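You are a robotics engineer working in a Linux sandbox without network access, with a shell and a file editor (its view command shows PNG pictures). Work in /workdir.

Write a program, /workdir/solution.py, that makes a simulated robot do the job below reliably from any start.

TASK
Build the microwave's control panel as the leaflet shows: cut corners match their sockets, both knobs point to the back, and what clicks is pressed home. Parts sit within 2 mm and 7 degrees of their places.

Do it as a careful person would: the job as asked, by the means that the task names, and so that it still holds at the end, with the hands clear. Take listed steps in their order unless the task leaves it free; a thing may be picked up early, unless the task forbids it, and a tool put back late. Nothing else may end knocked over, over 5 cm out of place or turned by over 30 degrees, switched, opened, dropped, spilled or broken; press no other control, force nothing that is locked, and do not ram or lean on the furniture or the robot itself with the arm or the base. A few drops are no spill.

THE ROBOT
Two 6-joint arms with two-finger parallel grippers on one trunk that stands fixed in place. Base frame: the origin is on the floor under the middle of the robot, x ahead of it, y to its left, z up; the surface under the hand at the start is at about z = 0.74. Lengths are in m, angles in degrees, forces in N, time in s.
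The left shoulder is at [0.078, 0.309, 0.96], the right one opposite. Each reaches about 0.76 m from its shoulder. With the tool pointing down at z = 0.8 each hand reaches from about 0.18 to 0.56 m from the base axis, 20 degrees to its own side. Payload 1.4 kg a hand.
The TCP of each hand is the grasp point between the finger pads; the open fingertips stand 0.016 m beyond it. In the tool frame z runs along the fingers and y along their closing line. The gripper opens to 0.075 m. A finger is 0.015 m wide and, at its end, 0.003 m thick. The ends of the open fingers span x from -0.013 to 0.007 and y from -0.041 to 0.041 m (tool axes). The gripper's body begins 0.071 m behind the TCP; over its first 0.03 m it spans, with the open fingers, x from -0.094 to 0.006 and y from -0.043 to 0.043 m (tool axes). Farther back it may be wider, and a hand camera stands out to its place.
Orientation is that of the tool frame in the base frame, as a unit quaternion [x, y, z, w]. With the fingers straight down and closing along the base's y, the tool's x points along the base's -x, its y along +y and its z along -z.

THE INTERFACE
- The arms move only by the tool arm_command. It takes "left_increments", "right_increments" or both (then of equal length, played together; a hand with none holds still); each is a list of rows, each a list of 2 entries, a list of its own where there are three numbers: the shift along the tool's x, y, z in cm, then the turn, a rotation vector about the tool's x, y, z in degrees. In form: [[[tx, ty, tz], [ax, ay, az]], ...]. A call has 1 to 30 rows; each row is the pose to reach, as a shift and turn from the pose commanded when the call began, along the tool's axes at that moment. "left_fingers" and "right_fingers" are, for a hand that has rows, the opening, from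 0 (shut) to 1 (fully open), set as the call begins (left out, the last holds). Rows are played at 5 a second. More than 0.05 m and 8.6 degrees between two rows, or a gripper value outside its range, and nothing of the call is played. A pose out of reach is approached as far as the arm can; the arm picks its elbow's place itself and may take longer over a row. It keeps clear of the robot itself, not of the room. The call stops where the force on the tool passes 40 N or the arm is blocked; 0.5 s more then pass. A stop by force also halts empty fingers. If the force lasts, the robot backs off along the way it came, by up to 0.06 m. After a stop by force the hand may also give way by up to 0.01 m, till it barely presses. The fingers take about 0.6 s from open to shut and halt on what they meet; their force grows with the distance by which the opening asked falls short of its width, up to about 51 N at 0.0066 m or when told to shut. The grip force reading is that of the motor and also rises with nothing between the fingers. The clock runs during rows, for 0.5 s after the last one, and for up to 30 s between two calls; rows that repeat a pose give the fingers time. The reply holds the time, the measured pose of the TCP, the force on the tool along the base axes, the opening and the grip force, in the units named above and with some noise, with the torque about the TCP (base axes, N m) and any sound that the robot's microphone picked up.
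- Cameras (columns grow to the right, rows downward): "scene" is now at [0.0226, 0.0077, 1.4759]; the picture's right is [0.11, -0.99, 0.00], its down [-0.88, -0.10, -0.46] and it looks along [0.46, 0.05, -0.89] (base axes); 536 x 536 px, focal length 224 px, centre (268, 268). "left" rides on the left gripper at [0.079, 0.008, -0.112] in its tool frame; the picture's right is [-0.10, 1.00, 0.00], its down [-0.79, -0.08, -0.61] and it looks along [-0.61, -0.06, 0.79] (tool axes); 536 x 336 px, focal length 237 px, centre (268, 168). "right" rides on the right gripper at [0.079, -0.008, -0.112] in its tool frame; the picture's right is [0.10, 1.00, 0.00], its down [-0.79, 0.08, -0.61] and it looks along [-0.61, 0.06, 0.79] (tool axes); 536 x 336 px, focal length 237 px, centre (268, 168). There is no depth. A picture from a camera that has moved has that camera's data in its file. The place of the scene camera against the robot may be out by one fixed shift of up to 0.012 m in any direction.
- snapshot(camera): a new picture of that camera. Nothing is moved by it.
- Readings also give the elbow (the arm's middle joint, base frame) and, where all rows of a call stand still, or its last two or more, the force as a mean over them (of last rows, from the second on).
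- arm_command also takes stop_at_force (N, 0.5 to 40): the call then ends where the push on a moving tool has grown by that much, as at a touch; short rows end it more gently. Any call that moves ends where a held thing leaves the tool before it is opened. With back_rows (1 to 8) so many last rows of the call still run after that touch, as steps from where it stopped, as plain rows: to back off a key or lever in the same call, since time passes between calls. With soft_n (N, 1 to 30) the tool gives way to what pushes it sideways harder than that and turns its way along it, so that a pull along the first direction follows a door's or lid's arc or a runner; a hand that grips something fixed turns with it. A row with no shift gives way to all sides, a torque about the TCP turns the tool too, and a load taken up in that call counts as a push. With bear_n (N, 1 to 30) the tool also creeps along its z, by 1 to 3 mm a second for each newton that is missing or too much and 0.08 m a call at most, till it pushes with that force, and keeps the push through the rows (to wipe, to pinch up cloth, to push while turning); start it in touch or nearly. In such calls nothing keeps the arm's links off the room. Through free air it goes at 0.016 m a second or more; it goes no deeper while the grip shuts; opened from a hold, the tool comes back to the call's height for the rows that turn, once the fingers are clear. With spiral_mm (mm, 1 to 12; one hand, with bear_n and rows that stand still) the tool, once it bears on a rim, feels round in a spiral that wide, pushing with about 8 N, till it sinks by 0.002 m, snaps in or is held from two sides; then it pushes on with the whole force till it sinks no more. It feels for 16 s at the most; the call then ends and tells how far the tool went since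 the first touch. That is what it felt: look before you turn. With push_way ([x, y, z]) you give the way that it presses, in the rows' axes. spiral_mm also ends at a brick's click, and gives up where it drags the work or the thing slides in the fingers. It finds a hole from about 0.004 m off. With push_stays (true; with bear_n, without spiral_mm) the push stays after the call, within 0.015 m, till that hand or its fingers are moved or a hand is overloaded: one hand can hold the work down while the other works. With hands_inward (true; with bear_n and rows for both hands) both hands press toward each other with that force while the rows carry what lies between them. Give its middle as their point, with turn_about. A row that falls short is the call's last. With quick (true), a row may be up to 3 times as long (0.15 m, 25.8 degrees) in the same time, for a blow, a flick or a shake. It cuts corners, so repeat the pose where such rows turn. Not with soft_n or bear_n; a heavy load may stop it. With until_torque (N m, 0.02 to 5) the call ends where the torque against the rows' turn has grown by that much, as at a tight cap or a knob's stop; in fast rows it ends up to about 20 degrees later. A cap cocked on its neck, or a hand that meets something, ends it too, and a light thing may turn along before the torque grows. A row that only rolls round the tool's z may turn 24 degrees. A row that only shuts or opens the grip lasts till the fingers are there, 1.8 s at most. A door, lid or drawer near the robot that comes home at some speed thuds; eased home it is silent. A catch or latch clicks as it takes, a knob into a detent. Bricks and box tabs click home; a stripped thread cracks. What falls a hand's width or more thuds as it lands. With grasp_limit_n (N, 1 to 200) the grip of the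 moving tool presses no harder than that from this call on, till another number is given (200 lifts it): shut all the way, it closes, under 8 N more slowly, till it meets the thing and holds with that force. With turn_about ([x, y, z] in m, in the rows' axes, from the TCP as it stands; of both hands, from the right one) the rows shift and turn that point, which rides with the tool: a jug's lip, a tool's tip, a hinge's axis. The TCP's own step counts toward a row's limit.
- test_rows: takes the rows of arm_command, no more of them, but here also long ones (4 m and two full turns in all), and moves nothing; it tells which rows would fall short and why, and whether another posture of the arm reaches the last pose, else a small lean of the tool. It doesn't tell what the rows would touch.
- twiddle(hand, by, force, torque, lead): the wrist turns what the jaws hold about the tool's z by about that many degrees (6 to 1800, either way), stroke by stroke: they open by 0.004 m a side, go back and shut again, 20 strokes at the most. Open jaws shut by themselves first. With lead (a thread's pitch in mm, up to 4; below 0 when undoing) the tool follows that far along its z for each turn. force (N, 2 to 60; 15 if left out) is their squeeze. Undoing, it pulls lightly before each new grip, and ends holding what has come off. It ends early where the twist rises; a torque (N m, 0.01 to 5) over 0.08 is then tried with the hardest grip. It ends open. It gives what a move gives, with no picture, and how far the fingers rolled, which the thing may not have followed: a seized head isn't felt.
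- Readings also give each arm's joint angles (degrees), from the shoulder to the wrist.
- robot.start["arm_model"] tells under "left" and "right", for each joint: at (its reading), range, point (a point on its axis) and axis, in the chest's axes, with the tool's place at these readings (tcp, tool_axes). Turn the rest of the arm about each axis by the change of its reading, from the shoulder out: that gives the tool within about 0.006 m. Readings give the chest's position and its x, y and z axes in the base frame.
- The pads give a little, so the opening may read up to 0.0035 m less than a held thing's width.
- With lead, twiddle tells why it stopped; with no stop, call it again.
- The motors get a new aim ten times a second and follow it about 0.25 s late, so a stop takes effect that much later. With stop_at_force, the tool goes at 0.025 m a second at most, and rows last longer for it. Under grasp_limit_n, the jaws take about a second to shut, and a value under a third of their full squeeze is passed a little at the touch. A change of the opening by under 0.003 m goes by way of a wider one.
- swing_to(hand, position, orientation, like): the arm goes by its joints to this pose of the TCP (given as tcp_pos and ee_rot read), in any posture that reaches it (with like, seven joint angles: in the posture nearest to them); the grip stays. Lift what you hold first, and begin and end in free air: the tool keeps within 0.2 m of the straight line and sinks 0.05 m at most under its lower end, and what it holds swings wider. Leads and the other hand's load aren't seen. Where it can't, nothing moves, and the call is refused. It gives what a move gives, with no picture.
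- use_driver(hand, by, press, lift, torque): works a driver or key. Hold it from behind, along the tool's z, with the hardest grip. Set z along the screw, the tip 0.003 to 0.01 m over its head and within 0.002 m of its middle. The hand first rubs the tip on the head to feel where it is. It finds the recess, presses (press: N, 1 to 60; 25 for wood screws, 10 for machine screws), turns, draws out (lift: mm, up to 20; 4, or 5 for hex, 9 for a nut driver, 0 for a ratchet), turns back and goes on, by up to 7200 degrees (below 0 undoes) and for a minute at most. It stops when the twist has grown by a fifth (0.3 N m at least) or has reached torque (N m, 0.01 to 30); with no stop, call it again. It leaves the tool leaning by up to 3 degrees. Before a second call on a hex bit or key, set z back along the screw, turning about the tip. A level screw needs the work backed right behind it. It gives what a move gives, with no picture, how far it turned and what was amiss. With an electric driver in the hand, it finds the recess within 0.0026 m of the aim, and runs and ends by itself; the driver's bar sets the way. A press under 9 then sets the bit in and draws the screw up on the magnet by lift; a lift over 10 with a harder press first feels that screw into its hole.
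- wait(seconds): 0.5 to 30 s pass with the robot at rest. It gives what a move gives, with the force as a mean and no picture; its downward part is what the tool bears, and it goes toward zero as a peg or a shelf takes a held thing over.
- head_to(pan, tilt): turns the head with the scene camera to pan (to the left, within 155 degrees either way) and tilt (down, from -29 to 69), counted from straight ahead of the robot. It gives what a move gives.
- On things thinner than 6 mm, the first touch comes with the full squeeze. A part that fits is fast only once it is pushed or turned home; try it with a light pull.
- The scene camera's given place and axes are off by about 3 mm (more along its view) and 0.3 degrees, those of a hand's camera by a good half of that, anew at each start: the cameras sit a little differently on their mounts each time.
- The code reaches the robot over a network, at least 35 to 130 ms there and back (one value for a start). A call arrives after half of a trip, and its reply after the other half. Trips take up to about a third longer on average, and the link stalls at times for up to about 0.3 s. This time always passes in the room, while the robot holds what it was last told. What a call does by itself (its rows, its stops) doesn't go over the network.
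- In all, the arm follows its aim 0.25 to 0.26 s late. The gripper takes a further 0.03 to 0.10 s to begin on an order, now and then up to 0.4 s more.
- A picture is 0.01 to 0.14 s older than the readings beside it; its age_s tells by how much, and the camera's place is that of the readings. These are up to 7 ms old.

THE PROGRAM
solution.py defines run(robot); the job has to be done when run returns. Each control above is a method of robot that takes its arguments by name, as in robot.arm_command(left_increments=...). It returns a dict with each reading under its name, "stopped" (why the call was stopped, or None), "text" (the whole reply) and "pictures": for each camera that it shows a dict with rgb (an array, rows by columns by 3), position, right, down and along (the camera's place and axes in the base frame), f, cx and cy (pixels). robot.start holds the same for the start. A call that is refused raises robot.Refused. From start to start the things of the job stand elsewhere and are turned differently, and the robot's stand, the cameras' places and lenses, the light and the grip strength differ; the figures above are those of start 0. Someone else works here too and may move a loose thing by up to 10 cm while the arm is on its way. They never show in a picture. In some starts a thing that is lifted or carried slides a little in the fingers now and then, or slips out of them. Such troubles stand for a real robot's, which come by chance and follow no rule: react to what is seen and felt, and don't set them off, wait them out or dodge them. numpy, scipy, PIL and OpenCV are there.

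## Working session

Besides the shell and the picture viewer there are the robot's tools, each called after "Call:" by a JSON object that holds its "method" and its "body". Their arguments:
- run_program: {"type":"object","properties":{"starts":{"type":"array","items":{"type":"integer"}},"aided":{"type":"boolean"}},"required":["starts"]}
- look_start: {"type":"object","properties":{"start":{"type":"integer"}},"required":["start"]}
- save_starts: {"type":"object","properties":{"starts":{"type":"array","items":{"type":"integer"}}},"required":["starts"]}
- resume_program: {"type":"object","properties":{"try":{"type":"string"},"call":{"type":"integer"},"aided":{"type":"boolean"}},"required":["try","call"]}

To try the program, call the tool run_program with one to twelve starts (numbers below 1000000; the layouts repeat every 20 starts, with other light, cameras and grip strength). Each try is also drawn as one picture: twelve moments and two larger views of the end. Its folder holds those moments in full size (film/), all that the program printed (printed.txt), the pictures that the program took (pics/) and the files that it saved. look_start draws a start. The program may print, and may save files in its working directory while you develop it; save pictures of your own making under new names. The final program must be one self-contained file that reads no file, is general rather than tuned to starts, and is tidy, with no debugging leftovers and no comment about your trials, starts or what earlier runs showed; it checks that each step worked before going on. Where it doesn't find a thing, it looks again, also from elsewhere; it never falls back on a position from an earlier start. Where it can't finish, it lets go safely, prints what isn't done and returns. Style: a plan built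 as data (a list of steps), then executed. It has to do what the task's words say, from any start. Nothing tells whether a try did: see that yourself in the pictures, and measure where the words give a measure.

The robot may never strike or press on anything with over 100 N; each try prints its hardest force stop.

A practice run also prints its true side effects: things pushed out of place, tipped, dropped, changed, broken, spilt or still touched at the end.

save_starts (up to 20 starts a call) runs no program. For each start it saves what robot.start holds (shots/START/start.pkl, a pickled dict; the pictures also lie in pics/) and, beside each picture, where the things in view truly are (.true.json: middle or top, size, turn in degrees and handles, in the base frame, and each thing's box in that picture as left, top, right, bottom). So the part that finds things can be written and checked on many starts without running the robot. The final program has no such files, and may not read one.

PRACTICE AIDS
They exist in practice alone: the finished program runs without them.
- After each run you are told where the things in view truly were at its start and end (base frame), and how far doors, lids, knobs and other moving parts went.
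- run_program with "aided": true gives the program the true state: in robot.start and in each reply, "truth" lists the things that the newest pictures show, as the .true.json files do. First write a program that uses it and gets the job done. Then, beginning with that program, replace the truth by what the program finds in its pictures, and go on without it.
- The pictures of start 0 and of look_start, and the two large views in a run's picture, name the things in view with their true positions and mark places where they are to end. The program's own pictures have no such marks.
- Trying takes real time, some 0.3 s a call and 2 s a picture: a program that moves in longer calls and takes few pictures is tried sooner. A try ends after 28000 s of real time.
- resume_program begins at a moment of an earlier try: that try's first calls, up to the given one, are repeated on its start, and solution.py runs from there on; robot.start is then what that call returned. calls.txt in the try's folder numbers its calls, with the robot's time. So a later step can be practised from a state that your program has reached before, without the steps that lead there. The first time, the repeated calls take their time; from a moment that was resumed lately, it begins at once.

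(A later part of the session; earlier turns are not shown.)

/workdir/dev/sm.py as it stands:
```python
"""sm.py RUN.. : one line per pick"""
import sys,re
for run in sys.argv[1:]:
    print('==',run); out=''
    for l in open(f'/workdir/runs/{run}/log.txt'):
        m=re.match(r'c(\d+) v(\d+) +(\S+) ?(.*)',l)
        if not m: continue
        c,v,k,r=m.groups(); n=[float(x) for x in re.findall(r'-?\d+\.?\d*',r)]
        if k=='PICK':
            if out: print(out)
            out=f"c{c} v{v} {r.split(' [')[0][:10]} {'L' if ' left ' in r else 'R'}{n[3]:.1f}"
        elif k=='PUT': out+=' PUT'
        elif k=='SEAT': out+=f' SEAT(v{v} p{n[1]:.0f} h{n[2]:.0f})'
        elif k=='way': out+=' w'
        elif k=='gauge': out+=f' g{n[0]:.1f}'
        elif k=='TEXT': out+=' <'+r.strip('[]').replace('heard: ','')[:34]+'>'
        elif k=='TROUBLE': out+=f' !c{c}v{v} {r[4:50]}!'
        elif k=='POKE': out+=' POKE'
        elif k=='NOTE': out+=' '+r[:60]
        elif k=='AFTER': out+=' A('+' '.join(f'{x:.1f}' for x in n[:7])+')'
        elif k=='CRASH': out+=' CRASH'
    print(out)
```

Call:
{"method": "run_program", "body": {"starts": [100,101,102,103,104,105,106,107,108,109,110,111], "aided": true}}

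```text
start 100: the program ran to its end; ended at 1153 s after 884 calls; force stops 0; side effects: none; picture: runs/040_start100/film.png
truly, at the start (base frame, m): power selector middle [0.571, 0.163, 0.758], turned -176.0 degrees; clockwork timer middle [0.347, 0.347, 0.758], turned -66.0 degrees; stop keycap middle [0.683, 0.011, 0.751], turned 75.0 degrees; start keycap middle [0.553, -0.163, 0.751], turned 163.0 degrees; door plunger middle [0.375, -0.255, 0.756], turned -137.0 degrees; display module middle [0.496, 0.216, 0.749], turned -107.0 degrees; relay middle [0.37, 0.099, 0.748], turned -9.0 degrees; buzzer middle [0.342, 0.18, 0.747], turned -49.0 degrees; line fuse middle [0.502, 0.342, 0.755], turned -62.0 degrees; microswitch middle [0.49, -0.234, 0.748], turned 51.0 degrees; microswitch middle [0.383, -0.164, 0.748], turned -18.0 degrees; fascia middle [0.618, -0.048, 0.748], turned -90.0 degrees; display bezel middle [0.754, -0.238, 0.746], turned -159.0 degrees; small knob middle [0.278, -0.018, 0.749], turned -98.0 degrees; large knob middle [0.547, -0.353, 0.749], turned -42.0 degrees; grooved block middle [0.502, 0.342, 0.747], turned -62.0 degrees
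truly, at the end (base frame, m): clockwork timer middle [0.505, -0.034, 0.774], turned -90.0 degrees; stop keycap middle [0.505, -0.094, 0.777], turned 90.0 degrees; start keycap middle [0.505, -0.118, 0.777], turned -90.0 degrees; door plunger middle [0.505, -0.146, 0.772], turned -90.0 degrees; fascia middle [0.505, -0.02, 0.772], turned -90.0 degrees; display bezel middle [0.505, 0.094, 0.783], turned -90.0 degrees; small knob middle [0.505, 0.024, 0.79], turned -87.0 degrees; large knob middle [0.505, -0.034, 0.79], turned -90.0 degrees; grooved block middle [0.502, 0.342, 0.747], turned -62.0 degrees
The panel is built.

start 101: the program ran to its end; ended at 1139 s after 863 calls; force stops 0; side effects: none; picture: runs/040_start101/film.png
truly, at the start (base frame, m): power selector middle [0.739, 0.31, 0.758], turned -87.0 degrees; clockwork timer middle [0.361, 0.357, 0.758], turned -127.0 degrees; stop keycap middle [0.637, -0.177, 0.751], turned 109.0 degrees; start keycap middle [0.636, -0.116, 0.751], turned 101.0 degrees; door plunger middle [0.468, -0.323, 0.756], turned -58.0 degrees; display module middle [0.609, 0.07, 0.749], turned 29.0 degrees; relay middle [0.634, 0.254, 0.748], turned -80.0 degrees; buzzer middle [0.476, 0.297, 0.747], turned -93.0 degrees; line fuse middle [0.437, 0.363, 0.755], turned -99.0 degrees; microswitch middle [0.434, 0.234, 0.748], turned 2.0 degrees; microswitch middle [0.324, -0.117, 0.748], turned 61.0 degrees; fascia middle [0.303, 0.139, 0.748], turned -96.0 degrees; display bezel middle [0.371, -0.334, 0.746], turned -47.0 degrees; small knob middle [0.419, -0.084, 0.749], turned 23.0 degrees; large knob middle [0.548, -0.3, 0.749], turned 56.0 degrees; grooved block middle [0.437, 0.363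, 0.747], turned -99.0 degrees
truly, at the end (base frame, m): clockwork timer middle [0.505, 0.066, 0.774], turned -90.0 degrees; stop keycap middle [0.505, 0.006, 0.777], turned -90.0 degrees; start keycap middle [0.505, -0.018, 0.777], turned -90.0 degrees; door plunger middle [0.505, -0.046, 0.772], turned 90.0 degrees; fascia middle [0.505, 0.08, 0.772], turned -90.0 degrees; display bezel middle [0.505, 0.194, 0.783], turned -90.0 degrees; small knob middle [0.505, 0.124, 0.79], turned -92.0 degrees; large knob middle [0.505, 0.066, 0.79], turned -91.0 degrees; grooved block middle [0.438, 0.363, 0.747], turned -98.0 degrees
The panel is built.

start 102: the program ran to its end; ended at 996 s after 769 calls; force stops 0; side effects: none; picture: runs/040_start102/film.png
truly, at the start (base frame, m): power selector middle [0.297, 0.167, 0.758], turned 12.0 degrees; clockwork timer middle [0.411, 0.229, 0.758], turned 58.0 degrees; stop keycap middle [0.377, -0.269, 0.751], turned -53.0 degrees; start keycap middle [0.415, 0.025, 0.751], turned 166.0 degrees; door plunger middle [0.37, -0.063, 0.756], turned 32.0 degrees; display module middle [0.402, 0.104, 0.749], turned -37.0 degrees; relay middle [0.558, 0.412, 0.748], turned 81.0 degrees; buzzer middle [0.507, 0.427, 0.747], turned 16.0 degrees; line fuse middle [0.323, 0.266, 0.755], turned -89.0 degrees; microswitch middle [0.399, 0.172, 0.748], turned -67.0 degrees; microswitch middle [0.367, -0.188, 0.748], turned 90.0 degrees; fascia middle [0.621, 0.063, 0.748], turned 109.0 degrees; display bezel middle [0.335, -0.374, 0.746], turned -95.0 degrees; small knob middle [0.571, -0.238, 0.749], turned 119.0 degrees; large knob middle [0.421, -0.147, 0.749], turned -10.0 degrees; grooved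 block middle [0.323, 0.266, 0.747], turned -89.0 degrees
truly, at the end (base frame, m): power selector middle [0.505, 0.074, 0.774], turned -90.0 degrees; clockwork timer middle [0.505, 0.016, 0.774], turned -90.0 degrees; stop keycap middle [0.505, -0.044, 0.777], turned 90.0 degrees; start keycap middle [0.505, -0.068, 0.777], turned -90.0 degrees; door plunger middle [0.505, -0.096, 0.772], turned 90.0 degrees; display module middle [0.505, 0.144, 0.765], turned -89.0 degrees; fascia middle [0.505, 0.03, 0.772], turned -90.0 degrees; display bezel middle [0.505, 0.144, 0.783], turned -90.0 degrees; large knob middle [0.505, 0.016, 0.79], turned -90.0 degrees
The panel is built.

start 103: the program ran to its end; ended at 1206 s after 933 calls; force stops 0; side effects: none; picture: runs/040_start103/film.png
truly, at the start (base frame, m): power selector middle [0.325, 0.011, 0.758], turned -114.0 degrees; clockwork timer middle [0.407, 0.306, 0.758], turned -129.0 degrees; stop keycap middle [0.633, -0.349, 0.751], turned 137.0 degrees; start keycap middle [0.368, -0.239, 0.751], turned -176.0 degrees; door plunger middle [0.391, -0.536, 0.756], turned -100.0 degrees; display module middle [0.424, -0.003, 0.749], turned -70.0 degrees; relay middle [0.587, 0.196, 0.748], turned 83.0 degrees; buzzer middle [0.678, 0.064, 0.747], turned 174.0 degrees; line fuse middle [0.475, 0.155, 0.755], turned -83.0 degrees; microswitch middle [0.574, -0.373, 0.748], turned -161.0 degrees; microswitch middle [0.515, -0.482, 0.748], turned -34.0 degrees; fascia middle [0.607, -0.038, 0.748], turned -87.0 degrees; display bezel middle [0.451, -0.499, 0.746], turned -91.0 degrees; small knob middle [0.585, -0.438, 0.749], turned 148.0 degrees; large knob middle [0.57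, -0.314, 0.749], turned -56.0 degrees; grooved block middle [0.475, 0.155, 0.747], turned -83.0 degrees
truly, at the end (base frame, m): power selector middle [0.505, -0.026, 0.774], turned -90.0 degrees; clockwork timer middle [0.505, -0.084, 0.774], turned -90.0 degrees; stop keycap middle [0.505, -0.144, 0.777], turned -90.0 degrees; start keycap middle [0.505, -0.168, 0.777], turned -90.0 degrees; door plunger middle [0.505, -0.196, 0.772], turned 90.0 degrees; display module middle [0.505, 0.044, 0.765], turned -89.0 degrees; microswitch middle [0.505, -0.168, 0.764], turned 90.0 degrees; microswitch middle [0.505, -0.144, 0.764], turned 90.0 degrees; fascia middle [0.505, -0.07, 0.772], turned -90.0 degrees; display bezel middle [0.505, 0.044, 0.783], turned -90.0 degrees; small knob middle [0.505, -0.026, 0.79], turned -91.0 degrees; large knob middle [0.505, -0.084, 0.79], turned -92.0 degrees
Not done: a click is missing after fitting the relay.

start 104: the program ran to its end; ended at 1021 s after 794 calls; force stops 0; side effects: none; picture: runs/040_start104/film.png
truly, at the start (base frame, m): power selector middle [0.586, 0.086, 0.758], turned 175.0 degrees; clockwork timer middle [0.484, 0.159, 0.758], turned -168.0 degrees; stop keycap middle [0.361, -0.302, 0.751], turned -20.0 degrees; start keycap middle [0.388, -0.225, 0.751], turned -125.0 degrees; door plunger middle [0.597, -0.453, 0.756], turned -49.0 degrees; display module middle [0.571, 0.236, 0.749], turned 45.0 degrees; relay middle [0.347, 0.018, 0.748], turned -96.0 degrees; buzzer middle [0.569, 0.358, 0.747], turned 25.0 degrees; line fuse middle [0.411, 0.185, 0.755], turned -66.0 degrees; microswitch middle [0.487, -0.336, 0.748], turned 76.0 degrees; microswitch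 middle [0.361, -0.151, 0.748], turned -27.0 degrees; fascia middle [0.618, -0.12, 0.748], turned -94.0 degrees; display bezel middle [0.583, -0.377, 0.746], turned 121.0 degrees; small knob middle [0.467, -0.455, 0.749], turned 102.0 degrees; large knob middle [0.412, -0.012, 0.749], turned -95.0 degrees; grooved block middle [0.411, 0.185, 0.747], turned -66.0 degrees
truly, at the end (base frame, m): power selector middle [0.505, -0.026, 0.774], turned -90.0 degrees; clockwork timer middle [0.505, -0.084, 0.774], turned -90.0 degrees; stop keycap middle [0.505, -0.144, 0.777], turned 90.0 degrees; start keycap middle [0.505, -0.168, 0.777], turned -90.0 degrees; door plunger middle [0.505, -0.196, 0.772], turned 90.0 degrees; display module middle [0.505, 0.044, 0.765], turned -89.0 degrees; fascia middle [0.505, -0.07, 0.772], turned -90.0 degrees; display bezel middle [0.505, 0.044, 0.783], turned 90.0 degrees; small knob middle [0.505, -0.026, 0.79], turned -90.0 degrees; large knob middle [0.505, -0.084, 0.79], turned -90.0 degrees; grooved block middle [0.411, 0.185, 0.747], turned -66.0 degrees
The panel is built.

start 105: the program ran to its end; ended at 1197 s after 879 calls; force stops 0; side effects: none; picture: runs/040_start105/film.png
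truly, at the start (base frame, m): power selector middle [0.48, 0.428, 0.758], turned -166.0 degrees; clockwork timer middle [0.592, 0.364, 0.758], turned 51.0 degrees; stop keycap middle [0.699, -0.183, 0.751], turned -22.0 degrees; start keycap middle [0.42, -0.146, 0.751], turned 23.0 degrees; door plunger middle [0.546, -0.408, 0.756], turned 108.0 degrees; display module middle [0.463, 0.137, 0.749], turned -173.0 degrees; relay middle [0.28, 0.28, 0.748], turned -125.0 degrees; buzzer middle [0.482, 0.226, 0.747], turned 80.0 degrees; line fuse middle [0.523, 0.317, 0.755], turned -114.0 degrees; microswitch middle [0.381, 0.217, 0.748], turned 62.0 degrees; microswitch middle [0.414, -0.091, 0.748], turned 59.0 degrees; fascia middle [0.67, 0.12, 0.748], turned 101.0 degrees; display bezel middle [0.444, 0.012, 0.746], turned 150.0 degrees; small knob middle [0.474, -0.152, 0.749], turned 52.0 degrees; large knob middle [0.571, -0.275, 0.749], turned 84.0 degrees; grooved block middle [0.523, 0.317, 0.747], turned -114.0 degrees
truly, at the end (base frame, m): clockwork timer middle [0.555, 0.016, 0.774], turned -90.0 degrees; stop keycap middle [0.555, -0.044, 0.777], turned 90.0 degrees; start keycap middle [0.555, -0.068, 0.777], turned 90.0 degrees; door plunger middle [0.555, -0.096, 0.772], turned -90.0 degrees; fascia middle [0.555, 0.03, 0.772], turned -90.0 degrees; display bezel middle [0.555, 0.144, 0.783], turned 90.0 degrees; small knob middle [0.555, 0.074, 0.79], turned -90.0 degrees; large knob middle [0.555, 0.016, 0.79], turned -90.0 degrees; grooved block middle [0.523, 0.317, 0.747], turned -114.0 degrees
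The panel is built.

start 106: the program ran to its end; ended at 1101 s after 807 calls; force stops 0; side effects: none; picture: runs/040_start106/film.png
truly, at the start (base frame, m): power selector middle [0.417, 0.099, 0.758], turned 51.0 degrees; clockwork timer middle [0.676, 0.346, 0.758], turned -61.0 degrees; stop keycap middle [0.493, -0.261, 0.751], turned -54.0 degrees; start keycap middle [0.397, -0.278, 0.751], turned 72.0 degrees; door plunger middle [0.428, -0.222, 0.756], turned -53.0 degrees; display module middle [0.537, 0.328, 0.749], turned -21.0 degrees; relay middle [0.452, 0.173, 0.748], turned 98.0 degrees; buzzer middle [0.476, 0.302, 0.747], turned -25.0 degrees; line fuse middle [0.422, 0.34, 0.755], turned -83.0 degrees; microswitch middle [0.356, 0.063, 0.748], turned -11.0 degrees; microswitch middle [0.4, 0.037, 0.748], turned 14.0 degrees; fascia middle [0.632, 0.126, 0.748], turned -68.0 degrees; display bezel middle [0.632, -0.271, 0.746], turned 53.0 degrees; small knob middle [0.501, -0.364, 0.749], turned 76.0 degrees; large knob middle [0.512, -0.165, 0.749], turned -170.0 degrees; grooved block middle [0.422, 0.34, 0.747], turned -83.0 degrees
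truly, at the end (base frame, m): clockwork timer middle [0.505, 0.066, 0.774], turned -90.0 degrees; door plunger middle [0.505, -0.046, 0.772], turned 90.0 degrees; fascia middle [0.505, 0.08, 0.772], turned -90.0 degrees; display bezel middle [0.505, 0.194, 0.783], turned 90.0 degrees; small knob middle [0.505, 0.124, 0.79], turned -92.0 degrees; large knob middle [0.505, 0.066, 0.79], turned -89.0 degrees; grooved block middle [0.422, 0.34, 0.747], turned -83.0 degrees
The panel is built.

start 107: the program ran to its end; ended at 1158 s after 934 calls; force stops 0; side effects: none; picture: runs/040_start107/film.png
truly, at the start (base frame, m): power selector middle [0.411, 0.013, 0.758], turned 33.0 degrees; clockwork timer middle [0.547, 0.222, 0.758], turned -45.0 degrees; stop keycap middle [0.395, -0.086, 0.751], turned -157.0 degrees; start keycap middle [0.433, -0.267, 0.751], turned -130.0 degrees; display module middle [0.563, 0.406, 0.749], turned -96.0 degrees; relay middle [0.62, 0.369, 0.748], turned -107.0 degrees; buzzer middle [0.631, 0.247, 0.747], turned -157.0 degrees; line fuse middle [0.552, 0.292, 0.755], turned -105.0 degrees; microswitch middle [0.424, -0.384, 0.748], turned -156.0 degrees; microswitch middle [0.311, -0.07, 0.748], turned 83.0 degrees; fascia middle [0.635, -0.014, 0.748], turned -89.0 degrees; display bezel middle [0.597, -0.393, 0.746], turned 40.0 degrees; small knob middle [0.422, -0.544, 0.749], turned -165.0 degrees; large knob middle [0.498, -0.292, 0.749], turned 16.0 degrees; grooved block middle [0.552, 0.292, 0.747], turned -105.0 degrees
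truly, at the end (base frame, m): power selector middle [0.505, 0.024, 0.774], turned -90.0 degrees; clockwork timer middle [0.505, -0.034, 0.774], turned -90.0 degrees; stop keycap middle [0.505, -0.094, 0.777], turned -91.0 degrees; start keycap middle [0.505, -0.118, 0.777], turned -89.0 degrees; door plunger middle [0.505, -0.146, 0.772], turned 90.0 degrees; display module middle [0.505, 0.094, 0.765], turned -90.0 degrees; fascia middle [0.505, -0.02, 0.772], turned -90.0 degrees; display bezel middle [0.505, 0.094, 0.783], turned 90.0 degrees; small knob middle [0.505, 0.024, 0.79], turned -91.0 degrees; large knob middle [0.505, -0.034, 0.79], turned -92.0 degrees
The panel is built.

start 108: the program ran to its end; ended at 1028 s after 803 calls; force stops 0; side effects: none; picture: runs/040_start108/film.png
truly, at the start (base frame, m): power selector middle [0.707, 0.332, 0.758], turned -17.0 degrees; clockwork timer middle [0.609, 0.339, 0.758], turned 127.0 degrees; stop keycap middle [0.284, -0.025, 0.751], turned 147.0 degrees; start keycap middle [0.629, -0.237, 0.751], turned -106.0 degrees; door plunger middle [0.359, -0.164, 0.756], turned -154.0 degrees; display module middle [0.264, 0.116, 0.749], turned -126.0 degrees; relay middle [0.626, 0.195, 0.748], turned -3.0 degrees; buzzer middle [0.324, 0.355, 0.747], turned 5.0 degrees; line fuse middle [0.341, 0.294, 0.755], turned -93.0 degrees; microswitch middle [0.451, -0.132, 0.748], turned -38.0 degrees; microswitch middle [0.405, 0.186, 0.748], turned 43.0 degrees; fascia middle [0.631, -0.041, 0.748], turned 105.0 degrees; display bezel middle [0.354, 0.01, 0.746], turned -92.0 degrees; small knob middle [0.442, -0.357, 0.749], turned -75.0 degrees; large knob middle [0.475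, -0.228, 0.749], turned -170.0 degrees; grooved block middle [0.341, 0.294, 0.747], turned -93.0 degrees
truly, at the end (base frame, m): power selector middle [0.505, 0.124, 0.774], turned -90.0 degrees; clockwork timer middle [0.505, 0.066, 0.774], turned -90.0 degrees; stop keycap middle [0.505, 0.006, 0.777], turned 90.0 degrees; start keycap middle [0.505, -0.018, 0.777], turned 90.0 degrees; door plunger middle [0.505, -0.046, 0.772], turned -90.0 degrees; fascia middle [0.505, 0.08, 0.772], turned -90.0 degrees; display bezel middle [0.505, 0.194, 0.783], turned 90.0 degrees; small knob middle [0.505, 0.124, 0.79], turned -91.0 degrees; large knob middle [0.505, 0.066, 0.79], turned -92.0 degrees; grooved block middle [0.341, 0.294, 0.747], turned -93.0 degrees
The panel is built.

start 109: the program ran to its end; ended at 1089 s after 837 calls; force stops 0; side effects: none; picture: runs/040_start109/film.png
truly, at the start (base frame, m): power selector middle [0.488, 0.436, 0.758], turned 77.0 degrees; clockwork timer middle [0.581, 0.277, 0.758], turned 0.0 degrees; stop keycap middle [0.391, -0.269, 0.751], turned -37.0 degrees; start keycap middle [0.435, 0.085, 0.751], turned -52.0 degrees; door plunger middle [0.496, -0.31, 0.756], turned -51.0 degrees; display module middle [0.279, 0.244, 0.749], turned -93.0 degrees; relay middle [0.347, 0.353, 0.748], turned -176.0 degrees; buzzer middle [0.575, 0.066, 0.747], turned -25.0 degrees; line fuse middle [0.405, 0.161, 0.755], turned -65.0 degrees; microswitch middle [0.565, -0.077, 0.748], turned 159.0 degrees; microswitch middle [0.704, -0.247, 0.748], turned 179.0 degrees; fascia middle [0.654, -0.048, 0.748], turned 86.0 degrees; display bezel middle [0.38, -0.113, 0.746], turned 112.0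 degrees; small knob middle [0.65, -0.264, 0.749], turned -155.0 degrees; large knob middle [0.783, -0.246, 0.749], turned -65.0 degrees; grooved block middle [0.405, 0.161, 0.747], turned -65.0 degrees
truly, at the end (base frame, m): power selector middle [0.505, 0.024, 0.774], turned -90.0 degrees; clockwork timer middle [0.505, -0.034, 0.774], turned -89.0 degrees; stop keycap middle [0.505, -0.094, 0.777], turned 90.0 degrees; start keycap middle [0.505, -0.118, 0.777], turned -90.0 degrees; door plunger middle [0.505, -0.146, 0.772], turned 90.0 degrees; display module middle [0.505, 0.094, 0.765], turned -90.0 degrees; fascia middle [0.505, -0.02, 0.772], turned -90.0 degrees; display bezel middle [0.505, 0.094, 0.783], turned 90.0 degrees; small knob middle [0.505, 0.024, 0.79], turned -92.0 degrees; large knob middle [0.505, -0.034, 0.79], turned -87.0 degrees
The panel is built.

start 110: the program ran to its end; ended at 1395 s after 1092 calls; force stops 0; side effects: none; picture: runs/040_start110/film.png
truly, at the start (base frame, m): power selector middle [0.472, 0.392, 0.758], turned 90.0 degrees; clockwork timer middle [0.603, 0.246, 0.758], turned -158.0 degrees; stop keycap middle [0.704, -0.157, 0.751], turned 142.0 degrees; start keycap middle [0.429, -0.456, 0.751], turned 124.0 degrees; door plunger middle [0.478, -0.391, 0.756], turned -8.0 degrees; display module middle [0.636, 0.136, 0.749], turned 78.0 degrees; relay middle [0.394, 0.039, 0.748], turned 63.0 degrees; buzzer middle [0.309, 0.21, 0.747], turned 110.0 degrees; line fuse middle [0.383, 0.239, 0.755], turned -99.0 degrees; microswitch middle [0.372, -0.119, 0.748], turned 149.0 degrees; microswitch middle [0.228, -0.146, 0.748], turned -42.0 degrees; fascia middle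 [0.63, -0.078, 0.748], turned -90.0 degrees; display bezel middle [0.308, -0.343, 0.746], turned 6.0 degrees; small knob middle [0.512, -0.28, 0.749], turned -62.0 degrees; large knob middle [0.435, -0.282, 0.749], turned -48.0 degrees; grooved block middle [0.383, 0.239, 0.747], turned -99.0 degrees
truly, at the end (base frame, m): stop keycap middle [0.505, -0.094, 0.777], turned -90.0 degrees; start keycap middle [0.505, -0.118, 0.777], turned -90.0 degrees; door plunger middle [0.505, -0.146, 0.772], turned 90.0 degrees; fascia middle [0.505, -0.02, 0.772], turned -90.0 degrees; display bezel middle [0.505, 0.094, 0.783], turned 90.0 degrees; small knob middle [0.505, 0.024, 0.79], turned -90.0 degrees; large knob middle [0.505, -0.034, 0.79], turned -93.0 degrees; grooved block middle [0.383, 0.239, 0.747], turned -99.0 degrees
The panel is built.

start 111: the program ran to its end; ended at 1085 s after 840 calls; force stops 0; side effects: none; picture: runs/040_start111/film.png
truly, at the start (base frame, m): power selector middle [0.418, 0.16, 0.758], turned 35.0 degrees; clockwork timer middle [0.664, 0.129, 0.758], turned -178.0 degrees; stop keycap middle [0.51, -0.255, 0.751], turned -148.0 degrees; start keycap middle [0.464, -0.276, 0.751], turned -113.0 degrees; door plunger middle [0.517, -0.458, 0.756], turned 142.0 degrees; display module middle [0.658, 0.225, 0.749], turned 119.0 degrees; relay middle [0.328, -0.032, 0.748], turned -11.0 degrees; buzzer middle [0.378, 0.017, 0.747], turned -175.0 degrees; line fuse middle [0.553, 0.317, 0.755], turned -78.0 degrees; microswitch middle [0.431, -0.318, 0.748], turned -149.0 degrees; microswitch middle [0.573, -0.262, 0.748], turned -149.0 degrees; fascia middle [0.628, -0.07, 0.748], turned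 73.0 degrees; display bezel middle [0.287, -0.136, 0.746], turned -117.0 degrees; small knob middle [0.395, -0.115, 0.749], turned 30.0 degrees; large knob middle [0.319, -0.242, 0.749], turned 178.0 degrees; grooved block middle [0.553, 0.317, 0.747], turned -78.0 degrees
truly, at the end (base frame, m): power selector middle [0.505, 0.024, 0.774], turned -90.0 degrees; clockwork timer middle [0.505, -0.034, 0.774], turned -90.0 degrees; stop keycap middle [0.505, -0.094, 0.777], turned -90.0 degrees; door plunger middle [0.505, -0.146, 0.772], turned -90.0 degrees; display module middle [0.505, 0.094, 0.765], turned -90.0 degrees; fascia middle [0.505, -0.02, 0.772], turned -90.0 degrees; display bezel middle [0.505, 0.094, 0.783], turned -90.0 degrees; small knob middle [0.505, 0.024, 0.79], turned -89.0 degrees; large knob middle [0.505, -0.034, 0.79], turned -91.0 degrees
The panel is built.
```

```bash
cd /workdir; python3 dev/sm.py 040_start103 | cut -c1-420 | head -8; for s in 100 101 102 103 104 105 106 107 108 109 110 111; do echo "$s: $(grep TROUBLE runs/040_start$s/log.txt | cut -d' ' -f1,2,4- | cut -c1-70 | tr '\n' ';') $(grep -c 'heard: .*thud' runs/040_start$s/log.txt) thuds, pops $(grep -c 'heard: .*pop' runs/040_start$s/log.txt), slid $(grep -c 'NOTE slid' runs/040_start$s/log.txt)"; done
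```

```text
== 040_start103
c138 v40 fuse L1.0 PUT
c162 v46 fuse R0.0 table 0.03 SEAT(v51 p22 h-1) lay 0.30 -0.29 -1.07 A(1.0 0.1 0.6 4.7 0.5 0.0 0.0) centre width 31.00 -0.58 A(1.0 -0.1 -0.2 4.5 0.6 -0.0 -0.1) POKE <snap> A(1.0 -0.0 -0.6 -0.0 -2.4 0.0 0.3)
c213 v59 buzzer L2.2 PUT
c250 v67 buzzer R0.0 SEAT(v73 p25 h-63) w <snap>
c290 v76 relay L1.0 PUT
c311 v82 relay L0.0 SEAT(v87 p24 h-1) w <pop> A(1.0 0.2 0.1 0.3 1.9 0.0 -0.2) POKE <snap> A(2.0 0.1 -0.0 0.6 0.0 0.0 0.1) POKE A(2.0 -0.0 0.2 1.6 -0.4 -0.0 -0.2) POKE <stopped in row 6 (left hand): the > realigned [0.06 0.03 -0.19 0.16 0.03 0.05] UNLATCHED
c395 v98 display mo L0.0 SEAT(v103 p22 h-90) w <snap>
100:  0 thuds, pops 0, slid 0
101:  0 thuds, pops 0, slid 0
102: c311 v82 the timer is not where it was; 0 thuds, pops 0, slid 1
103: c469 v115 lost sight of the timer; 0 thuds, pops 1, slid 0
104: c360 v96 the selector is not where it was; 0 thuds, pops 0, slid 0
105: c226 v62 lost sight of the buzzer;c230 v63 the buzzer is not where it was; 0 thuds, pops 0, slid 1
106: c354 v98 the timer has shifted in the fingers; 0 thuds, pops 0, slid 2
107:  0 thuds, pops 1, slid 0
108:  0 thuds, pops 0, slid 1
109: c757 v199 the fingers missed the large knob;c764 v200 the right arm does not reach there; 0 thuds, pops 0, slid 0
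110: c427 v108 the right arm was stopped: stopped in row 14 (right hand): t;c768 v200 the right arm was stopped: stopped in row 7 (right hand): th; 0 thuds, pops 0, slid 0
111: c309 v77 the display module lies another way round;c560 v140 the start keycap is not where it was; 0 thuds, pops 0, slid 0
```

```bash
cd /workdir && awk '$1>="c320" && $1<="c395" && length($1)==4' runs/040_start103/log.txt | grep -v "anchor\|settle\|in hand\|recognise" | cut -c1-260 | sed -n 1,60p
```

```text
c320 v85   gripped 14.80 50.70
c324 v87 SEAT -91.14 pitch 23.81 heading -1.14 leeway 28.89 tip 5.61
c327 v88   MISS True [2.86 -0.98 24.45 -0.37 -0.41 -0.21] [[relay [503.00 1.00 789.00] [781.00 798.00] -90.00 0]]
c327 v88  way [-1.00 1.00]
c330 v89   MISS True [3.68 -2.64 10.07 -4.90 -6.25 -0.03] [[relay [502.00 2.00 775.00] [765.00 785.00] -89.00 7]]
c331 v89    felt [0.00 0.00 -2.20] [2.68 -1.87 4.92 -4.25 -6.46 0.06]
c332 v89    felt [-0.71 0.71 -2.20] [1.50 -1.20 4.05 -4.58 -6.77 -0.33]
c333 v89    felt [-1.27 1.27 -2.20] [-1.19 1.78 0.69 -4.24 -6.26 0.03]
c334 v89    felt [-1.84 1.84 -2.20] [-0.70 2.04 1.25 -4.43 -6.12 -0.18]
c335 v89    felt [0.00 0.00 -2.00] [0.68 0.80 0.15 0.30 -0.05 -0.11]
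c336 v90   MISS True [0.11 1.10 0.20 0.31 -0.13 -0.05] [[relay [505.00 4.00 765.00] [756.00 773.00] -90.00 1]]
c337 v90    felt [0.00 0.00 -2.00] [0.14 1.03 0.27 -0.03 -0.03 -0.01]
c338 v90    felt [0.00 0.00 -2.00] [0.30 0.98 0.95 0.32 -0.08 0.22]
c339 v90 TEXT [heard: pop]
c342 v91   AFTER relay 1 [0.16 0.05 0.30 1.92 0.04 -0.20] 0.86 0.86 [[relay [505.00 4.00 765.00] [756.00 773.00] -90.00 0]]
c343 v91 POKE relay left pitch 23.00 heading 0.00
c351 v92 TEXT [heard: snap]
c351 v92   poked 10 [-1.40 2.23 -0.58]
c361 v94   AFTER fuse 2 [0.11 -0.01 0.57 0.02 0.00 0.06] 0.86 0.86 [[e fuse [505.00 -52.00 765.00] [761.00 768.00] -90.00 10]]
c362 v94 POKE fuse left pitch 30.00 heading 0.00
c370 v95   poked 10 [-0.70 0.95 1.08]
c371 v95   poked 17 [-1.70 1.39 -1.18]
c372 v95   poked 24 [-3.14 2.56 -1.93]
c383 v97   AFTER buzzer 2 [-0.01 0.23 1.55 -0.40 -0.03 -0.25] 0.78 0.78 [[buzzer [505.00 -120.00 763.00] [756.00 770.00] 125.00 0]]
c384 v97 POKE buzzer left pitch 37.00 heading -30.00
c390 v98   poked 10 [0.09 -0.29 1.12]
c391 v98   poked 17 [-1.59 0.43 -0.30]
c392 v98 TEXT [stopped in row 6 (left hand): the arm was blocked (hand on something outside); the commanded pose is now the measured one]
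c394 v98 NOTE realigned [0.06 0.03 -0.19 0.16 0.03 0.05]
c394 v98 NOTE UNLATCHED
c394 v98 CHECKPOINT
c395 v98 PICK display module [430.27 -8.73] -71.85 left cost 0.02 width 28 opening 48.00 short 0.00 tip 7.50 pitch 23.00 heading -71.85
```

```bash
cd /workdir && grep -B7 "TEXT .stopped" runs/040_start110/log.txt | grep -v "anchor" | cut -c1-330; python3 dev/sm.py 040_start107 | grep pop | cut -c1-400;  python3 dev/sm.py 040_start110 | cut -c1-250 | tail -22
```

```text
c418 v105   settle [-0.75 -0.57 -2.66]
c419 v105   settle [0.94 -0.07 -0.99]
c420 v106   track [-0.41 0.32 0.43 0.14 0.20 0.04] 0.83 z 1.13 tool [-0.05 -0.20 1.50 -0.06 0.81 0.07]
c421 v106   gripped 40.60 49.70
c422 v107   in hand [-0.06 0.26 0.15 0.17 0.15 -0.05] 0.80 opening 40.60
c424 v108   in hand [0.13 0.07 0.03 0.10 -0.03 -0.08] 0.82 opening 40.60
c425 v108 SEAT -93.06 pitch 22.08 heading 86.95 leeway 32.36 tip 6.12
c427 v108 TEXT [stopped in row 14 (right hand): the held thing left the tool; the commanded pose is now the measured one]
--
c756 v197   settle [0.27 0.54 14.79]
c757 v197   settle [-0.25 -0.44 0.69]
c759 v198   track [-0.45 0.63 0.63 0.03 0.04 -0.03] 0.84 z 0.92 tool [0.50 -0.86 0.14 -0.03 1.13 0.11]
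c760 v198   gripped 22.90 50.00
c762 v199   in hand [0.09 0.60 -0.25 0.23 -0.07 0.07] 0.83 opening 22.90
c765 v200   in hand [0.00 -0.12 0.00 -0.01 0.02 0.06] 0.86 opening 22.90
c766 v200 PUT [570.00 -320.00] -120.00
c768 v200 TEXT [stopped in row 7 (right hand): the held thing left the tool; the commanded pose is now the measured one]
c309 v75 display mo L1.0 SEAT(v80 p22 h-2) w <snap> <pop> A(1.0 0.0 -0.1 -0.2 1.3 0.3 0.4) POKE A(1.0 0.1 0.1 0.7 2.2 -0.0 0.7) POKE <snap>
c297 v76 relay L0.2 SEAT(v81 p25 h-93) w <snap>
c324 v83 display mo L1.4 PUT
c353 v90 display mo L0.0 SEAT(v95 p16 h-92) w <snap>
c384 v97 timer L1.1 PUT
c410 v103 timer R0.0 SEAT(v108 p22 h87) <stopped in row 14 (right hand): th> !c427v108 right arm was stopped: stopped in row 14 (righ! realigned [0.04 0.06 -0.20 0.13 -0.01 -0.04]
c435 v109 timer L1.0 PUT
c457 v115 timer R0.0 SEAT(v120 p16 h87) w A(1.0 -0.3 0.5 0.9 1.9 1.4 -1.1)
c497 v125 selector L0.2 SEAT(v130 p30 h-93) w A(1.0 0.1 1.2 -0.3 -0.8 0.4 -2.6)
c534 v134 microswitc R0.0 PUT
c554 v140 microswitc R0.2 SEAT(v145 p11 h-3) w <snap>
c581 v147 microswitc R1.4 SEAT(v152 p-5 h87) w <snap>
c610 v154 door plung R0.0 SEAT(v159 p16 h87) w A(1.0 -0.5 0.5 1.4 0.6 1.7 0.1)
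c637 v163 start keyc R0.0 SEAT(v168 p17 h87) w A(1.0 -0.3 -0.1 1.2 0.0 2.7 0.3)
c667 v172 stop keyca R2.6 PUT
c692 v178 stop keyca R0.0 SEAT(v183 p17 h87) w A(1.0 -0.2 -0.1 0.8 1.1 2.2 0.2) A(2.0 -0.2 0.5 -0.4 0.6 0.8 0.4) A(2.0 -0.3 0.6 0.4 0.9 -0.2 -0.1) A(2.0 -0.7 0.0 1.1 0.1 0.6 0.8) A(1.0 -0.2 0.4 1.5 1.2 2.9 -0.6) A(1.0 -0.1 0.2 1.1 1.1 3.2 0.5)
c749 v195 fascia R1.0 PUT <stopped in row 7 (right hand): the> !c768v200 right arm was stopped: stopped in row 7 (right! realigned [-0.04 -0.15 0.32 0.08 0.08 -0.08] A(2.0 -0.1 0.5 -0.2 0.7 0.5 0.3) A(2.0 -0.3 0.5 0.3 0.9 0.1 -0.2) A(2.0 -0.7 0.1 1.1
c811 v211 fascia R1.0 PUT
c836 v217 fascia R0.0 SEAT(v222 p16 h87) w <snap>
c874 v226 bezel R0.5 PUT
c898 v232 bezel L0.0 SEAT(v237 p23 h-3) w <snap>
c1016 v262 small knob R0.0 SEAT(v267 p24 h-2) w <snap> A(1.0 0.2 0.1 0.6 0.8 -0.9 -0.8)
c1045 v270 large knob R0.0 SEAT(v275 p20 h25) w <snap> A(1.0 0.1 0.2 0.5 0.2 -0.8 -2.6) A(2.0 0.3 -0.3 0.9 0.3 -2.6 -4.5) A(2.0 0.0 -0.1 1.0 1.3 1.1 -2.5)
```

```bash
cd /workdir && for d in runs/02[2-9]_* runs/03[0-4]_* runs/040_*; do awk -v d=${d#runs/} '/PICK/{p=$4" "$5; ph="pick"} /SEAT/{ph="seat"} / PUT /{ph="put"} / way /{ph="way"} /left the tool|slipped out/{ if ($3!="PRINT" && !( $3=="TROUBLE" && /left the tool/)) print d,$1,p,ph,"OUT"} /NOTE slid/{print d,$1,p,ph,$5,$6,$7,$8,$9,$10,$11}' $d/log.txt 2>/dev/null; done | cut -c1-90 | awk '/OUT/ || /^0(29|3|4)/' | head -70
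```

```text
022_start0 c94 timer [358.02 seat OUT
029_start0 c288 timer [357.82 pick OUT
029_start10 c599 stop keycap pick [-0.00 -1.00 1.00 -1.00 0.00 0.00] 0.76
029_start11 c320 timer [685.26 pick [-2.00 -0.00 1.00 0.00 0.00 0.00] 0.75
029_start2 c578 fascia [412.22 pick [0.00 0.00 1.00 -0.00 -0.00 0.00] 0.82
029_start4 c686 fascia [533.12 seat [-0.00 0.00 -7.00 0.00 0.00 -0.00] 0.82
029_start4 c709 bezel [598.79 pick [-0.00 -1.00 1.00 -0.00 0.00 0.00] 0.80
029_start4 c752 small knob seat [0.00 -0.00 -0.00 -0.00 -0.00 5.00] 0.75
029_start5 c231 relay [277.66 pick [-0.00 -1.00 -1.00 -1.00 0.00 -0.00] 0.85
029_start5 c483 start keycap way [8.00 0.00 -7.00 -0.00 -25.00 -0.00] 0.83
029_start5 c490 start keycap put [3.00 0.00 0.00 0.00 -7.00 -0.00] 0.52
029_start5 c539 stop keycap pick [-8.00 -0.00 3.00 0.00 27.00 0.00] 0.82
029_start8 c145 fuse [340.13 pick [1.00 0.00 1.00 0.00 -0.00 -0.00] 0.78
029_start8 c649 fascia [451.61 seat [-0.00 0.00 -1.00 -0.00 1.00 -0.00] 0.63
029_start8 c703 small knob pick [0.00 -0.00 0.00 -0.00 -0.00 -6.00] 0.82
030_start21 c658 fascia [300.11 way [0 0 -4 0 1 0] 0.82
030_start26 c146 fuse [417.42 pick [0 0 2 0 0 0] 0.76
030_start27 c529 start keycap way [0 0 -9 0 -1 0] 0.78
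030_start27 c534 start keycap way [1 0 1 0 -5 0] 0.62
030_start33 c236 fuse [548.10 seat [0 0 2 0 0 0] 0.82
030_start34 c635 bezel [400.24 pick [-1 1 3 0 0 -1] 0.72
030_start35 c154 fuse [446.55 seat [0 0 -7 0 0 0] 0.70
030_start35 c166 fuse [446.55 seat [0 0 -4 0 0 0] 0.66
030_start35 c182 fuse [446.55 seat [0 0 -7 0 1 0] 0.66
030_start35 c236 fuse [446.55 seat [0 0 -4 0 1 0] 0.58
030_start39 c172 fuse [405.98 seat [0 0 -7 0 0 0] 0.81
030_start39 c175 fuse [405.98 seat [0 0 -5 0 1 0] 0.63
030_start39 c185 fuse [405.98 seat [0 0 4 0 2 0] 0.62
030_start39 c192 fuse [405.98 seat [0 0 -7 0 -1 0] 0.68
030_start39 c196 fuse [405.98 seat [0 0 -2 0 0 0] 0.60
030_start39 c215 fuse [405.98 seat [1 0 -7 0 -2 0] 0.52
030_start39 c225 fuse [405.98 seat [0 0 -7 0 -1 0] 0.49
034_start20 c388 selector [530.81 pick OUT
034_start22 c659 small knob pick [0 0 0 0 0 -6] 0.86
034_start56 c618 start keycap way [-2 0 0 0 7 0] 0.76
034_start58 c662 start keycap way [2 0 -1 0 -5 0] 0.79
040_start102 c707 small knob pick [0 0 0 0 0 -5] 0.82
040_start105 c789 small knob seat [0 0 0 -1 0 -5] 0.85
040_start106 c354 timer [611.51 pick [0 0 -7 0 -1 0] 0.33
040_start106 c360 timer [611.51 put [0 0 -7 0 0 0] 0.30
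040_start108 c666 fascia [369.24 seat [-1 0 -4 0 3 0] 0.83
040_start110 c427 timer [410.24 seat OUT
040_start110 c768 fascia [635.84 put OUT
```

```bash
cd /workdir; ls; wc -l src/*.py; cat build.sh; cat dev/x_full.py
```

```text
build.sh
dev
log.txt
pics
runs
shots
solution.py
src
src_024
src_027
src_028
src_029
src_030
src_031
src_034
src_040
start0
   104 src/a_geometry.py
    84 src/b_shapes.py
   151 src/c_parts.py
    40 src/d_kinematics.py
   162 src/e_fitting.py
   264 src/f_arm.py
   353 src/g_seeing.py
    95 src/h_planning.py
   174 src/i_routes.py
   317 src/j_handling.py
   280 src/k_seating.py
   216 src/l_job.py
    24 src/m_run.py
  2264 total
#!/bin/bash
# usage: build.sh main-file   (debug build)
cd /workdir; cat src/[a-w]_*.py dev/dbg.py "$@" > solution.py; python3 -c "import solution" 


final_run = run
def shown(*a, real=print):
    note('PRINT', *a)
    if not a[0].startswith(('Taking', 'While')): real(a[0][:90])
def run(robot):
    globals()["print"] = shown
    try:
        final_run(robot)
    except Exception as e:
        import traceback
        note('CRASH', traceback.format_exc())
        print('CRASH ' + repr(e)[:100])
```

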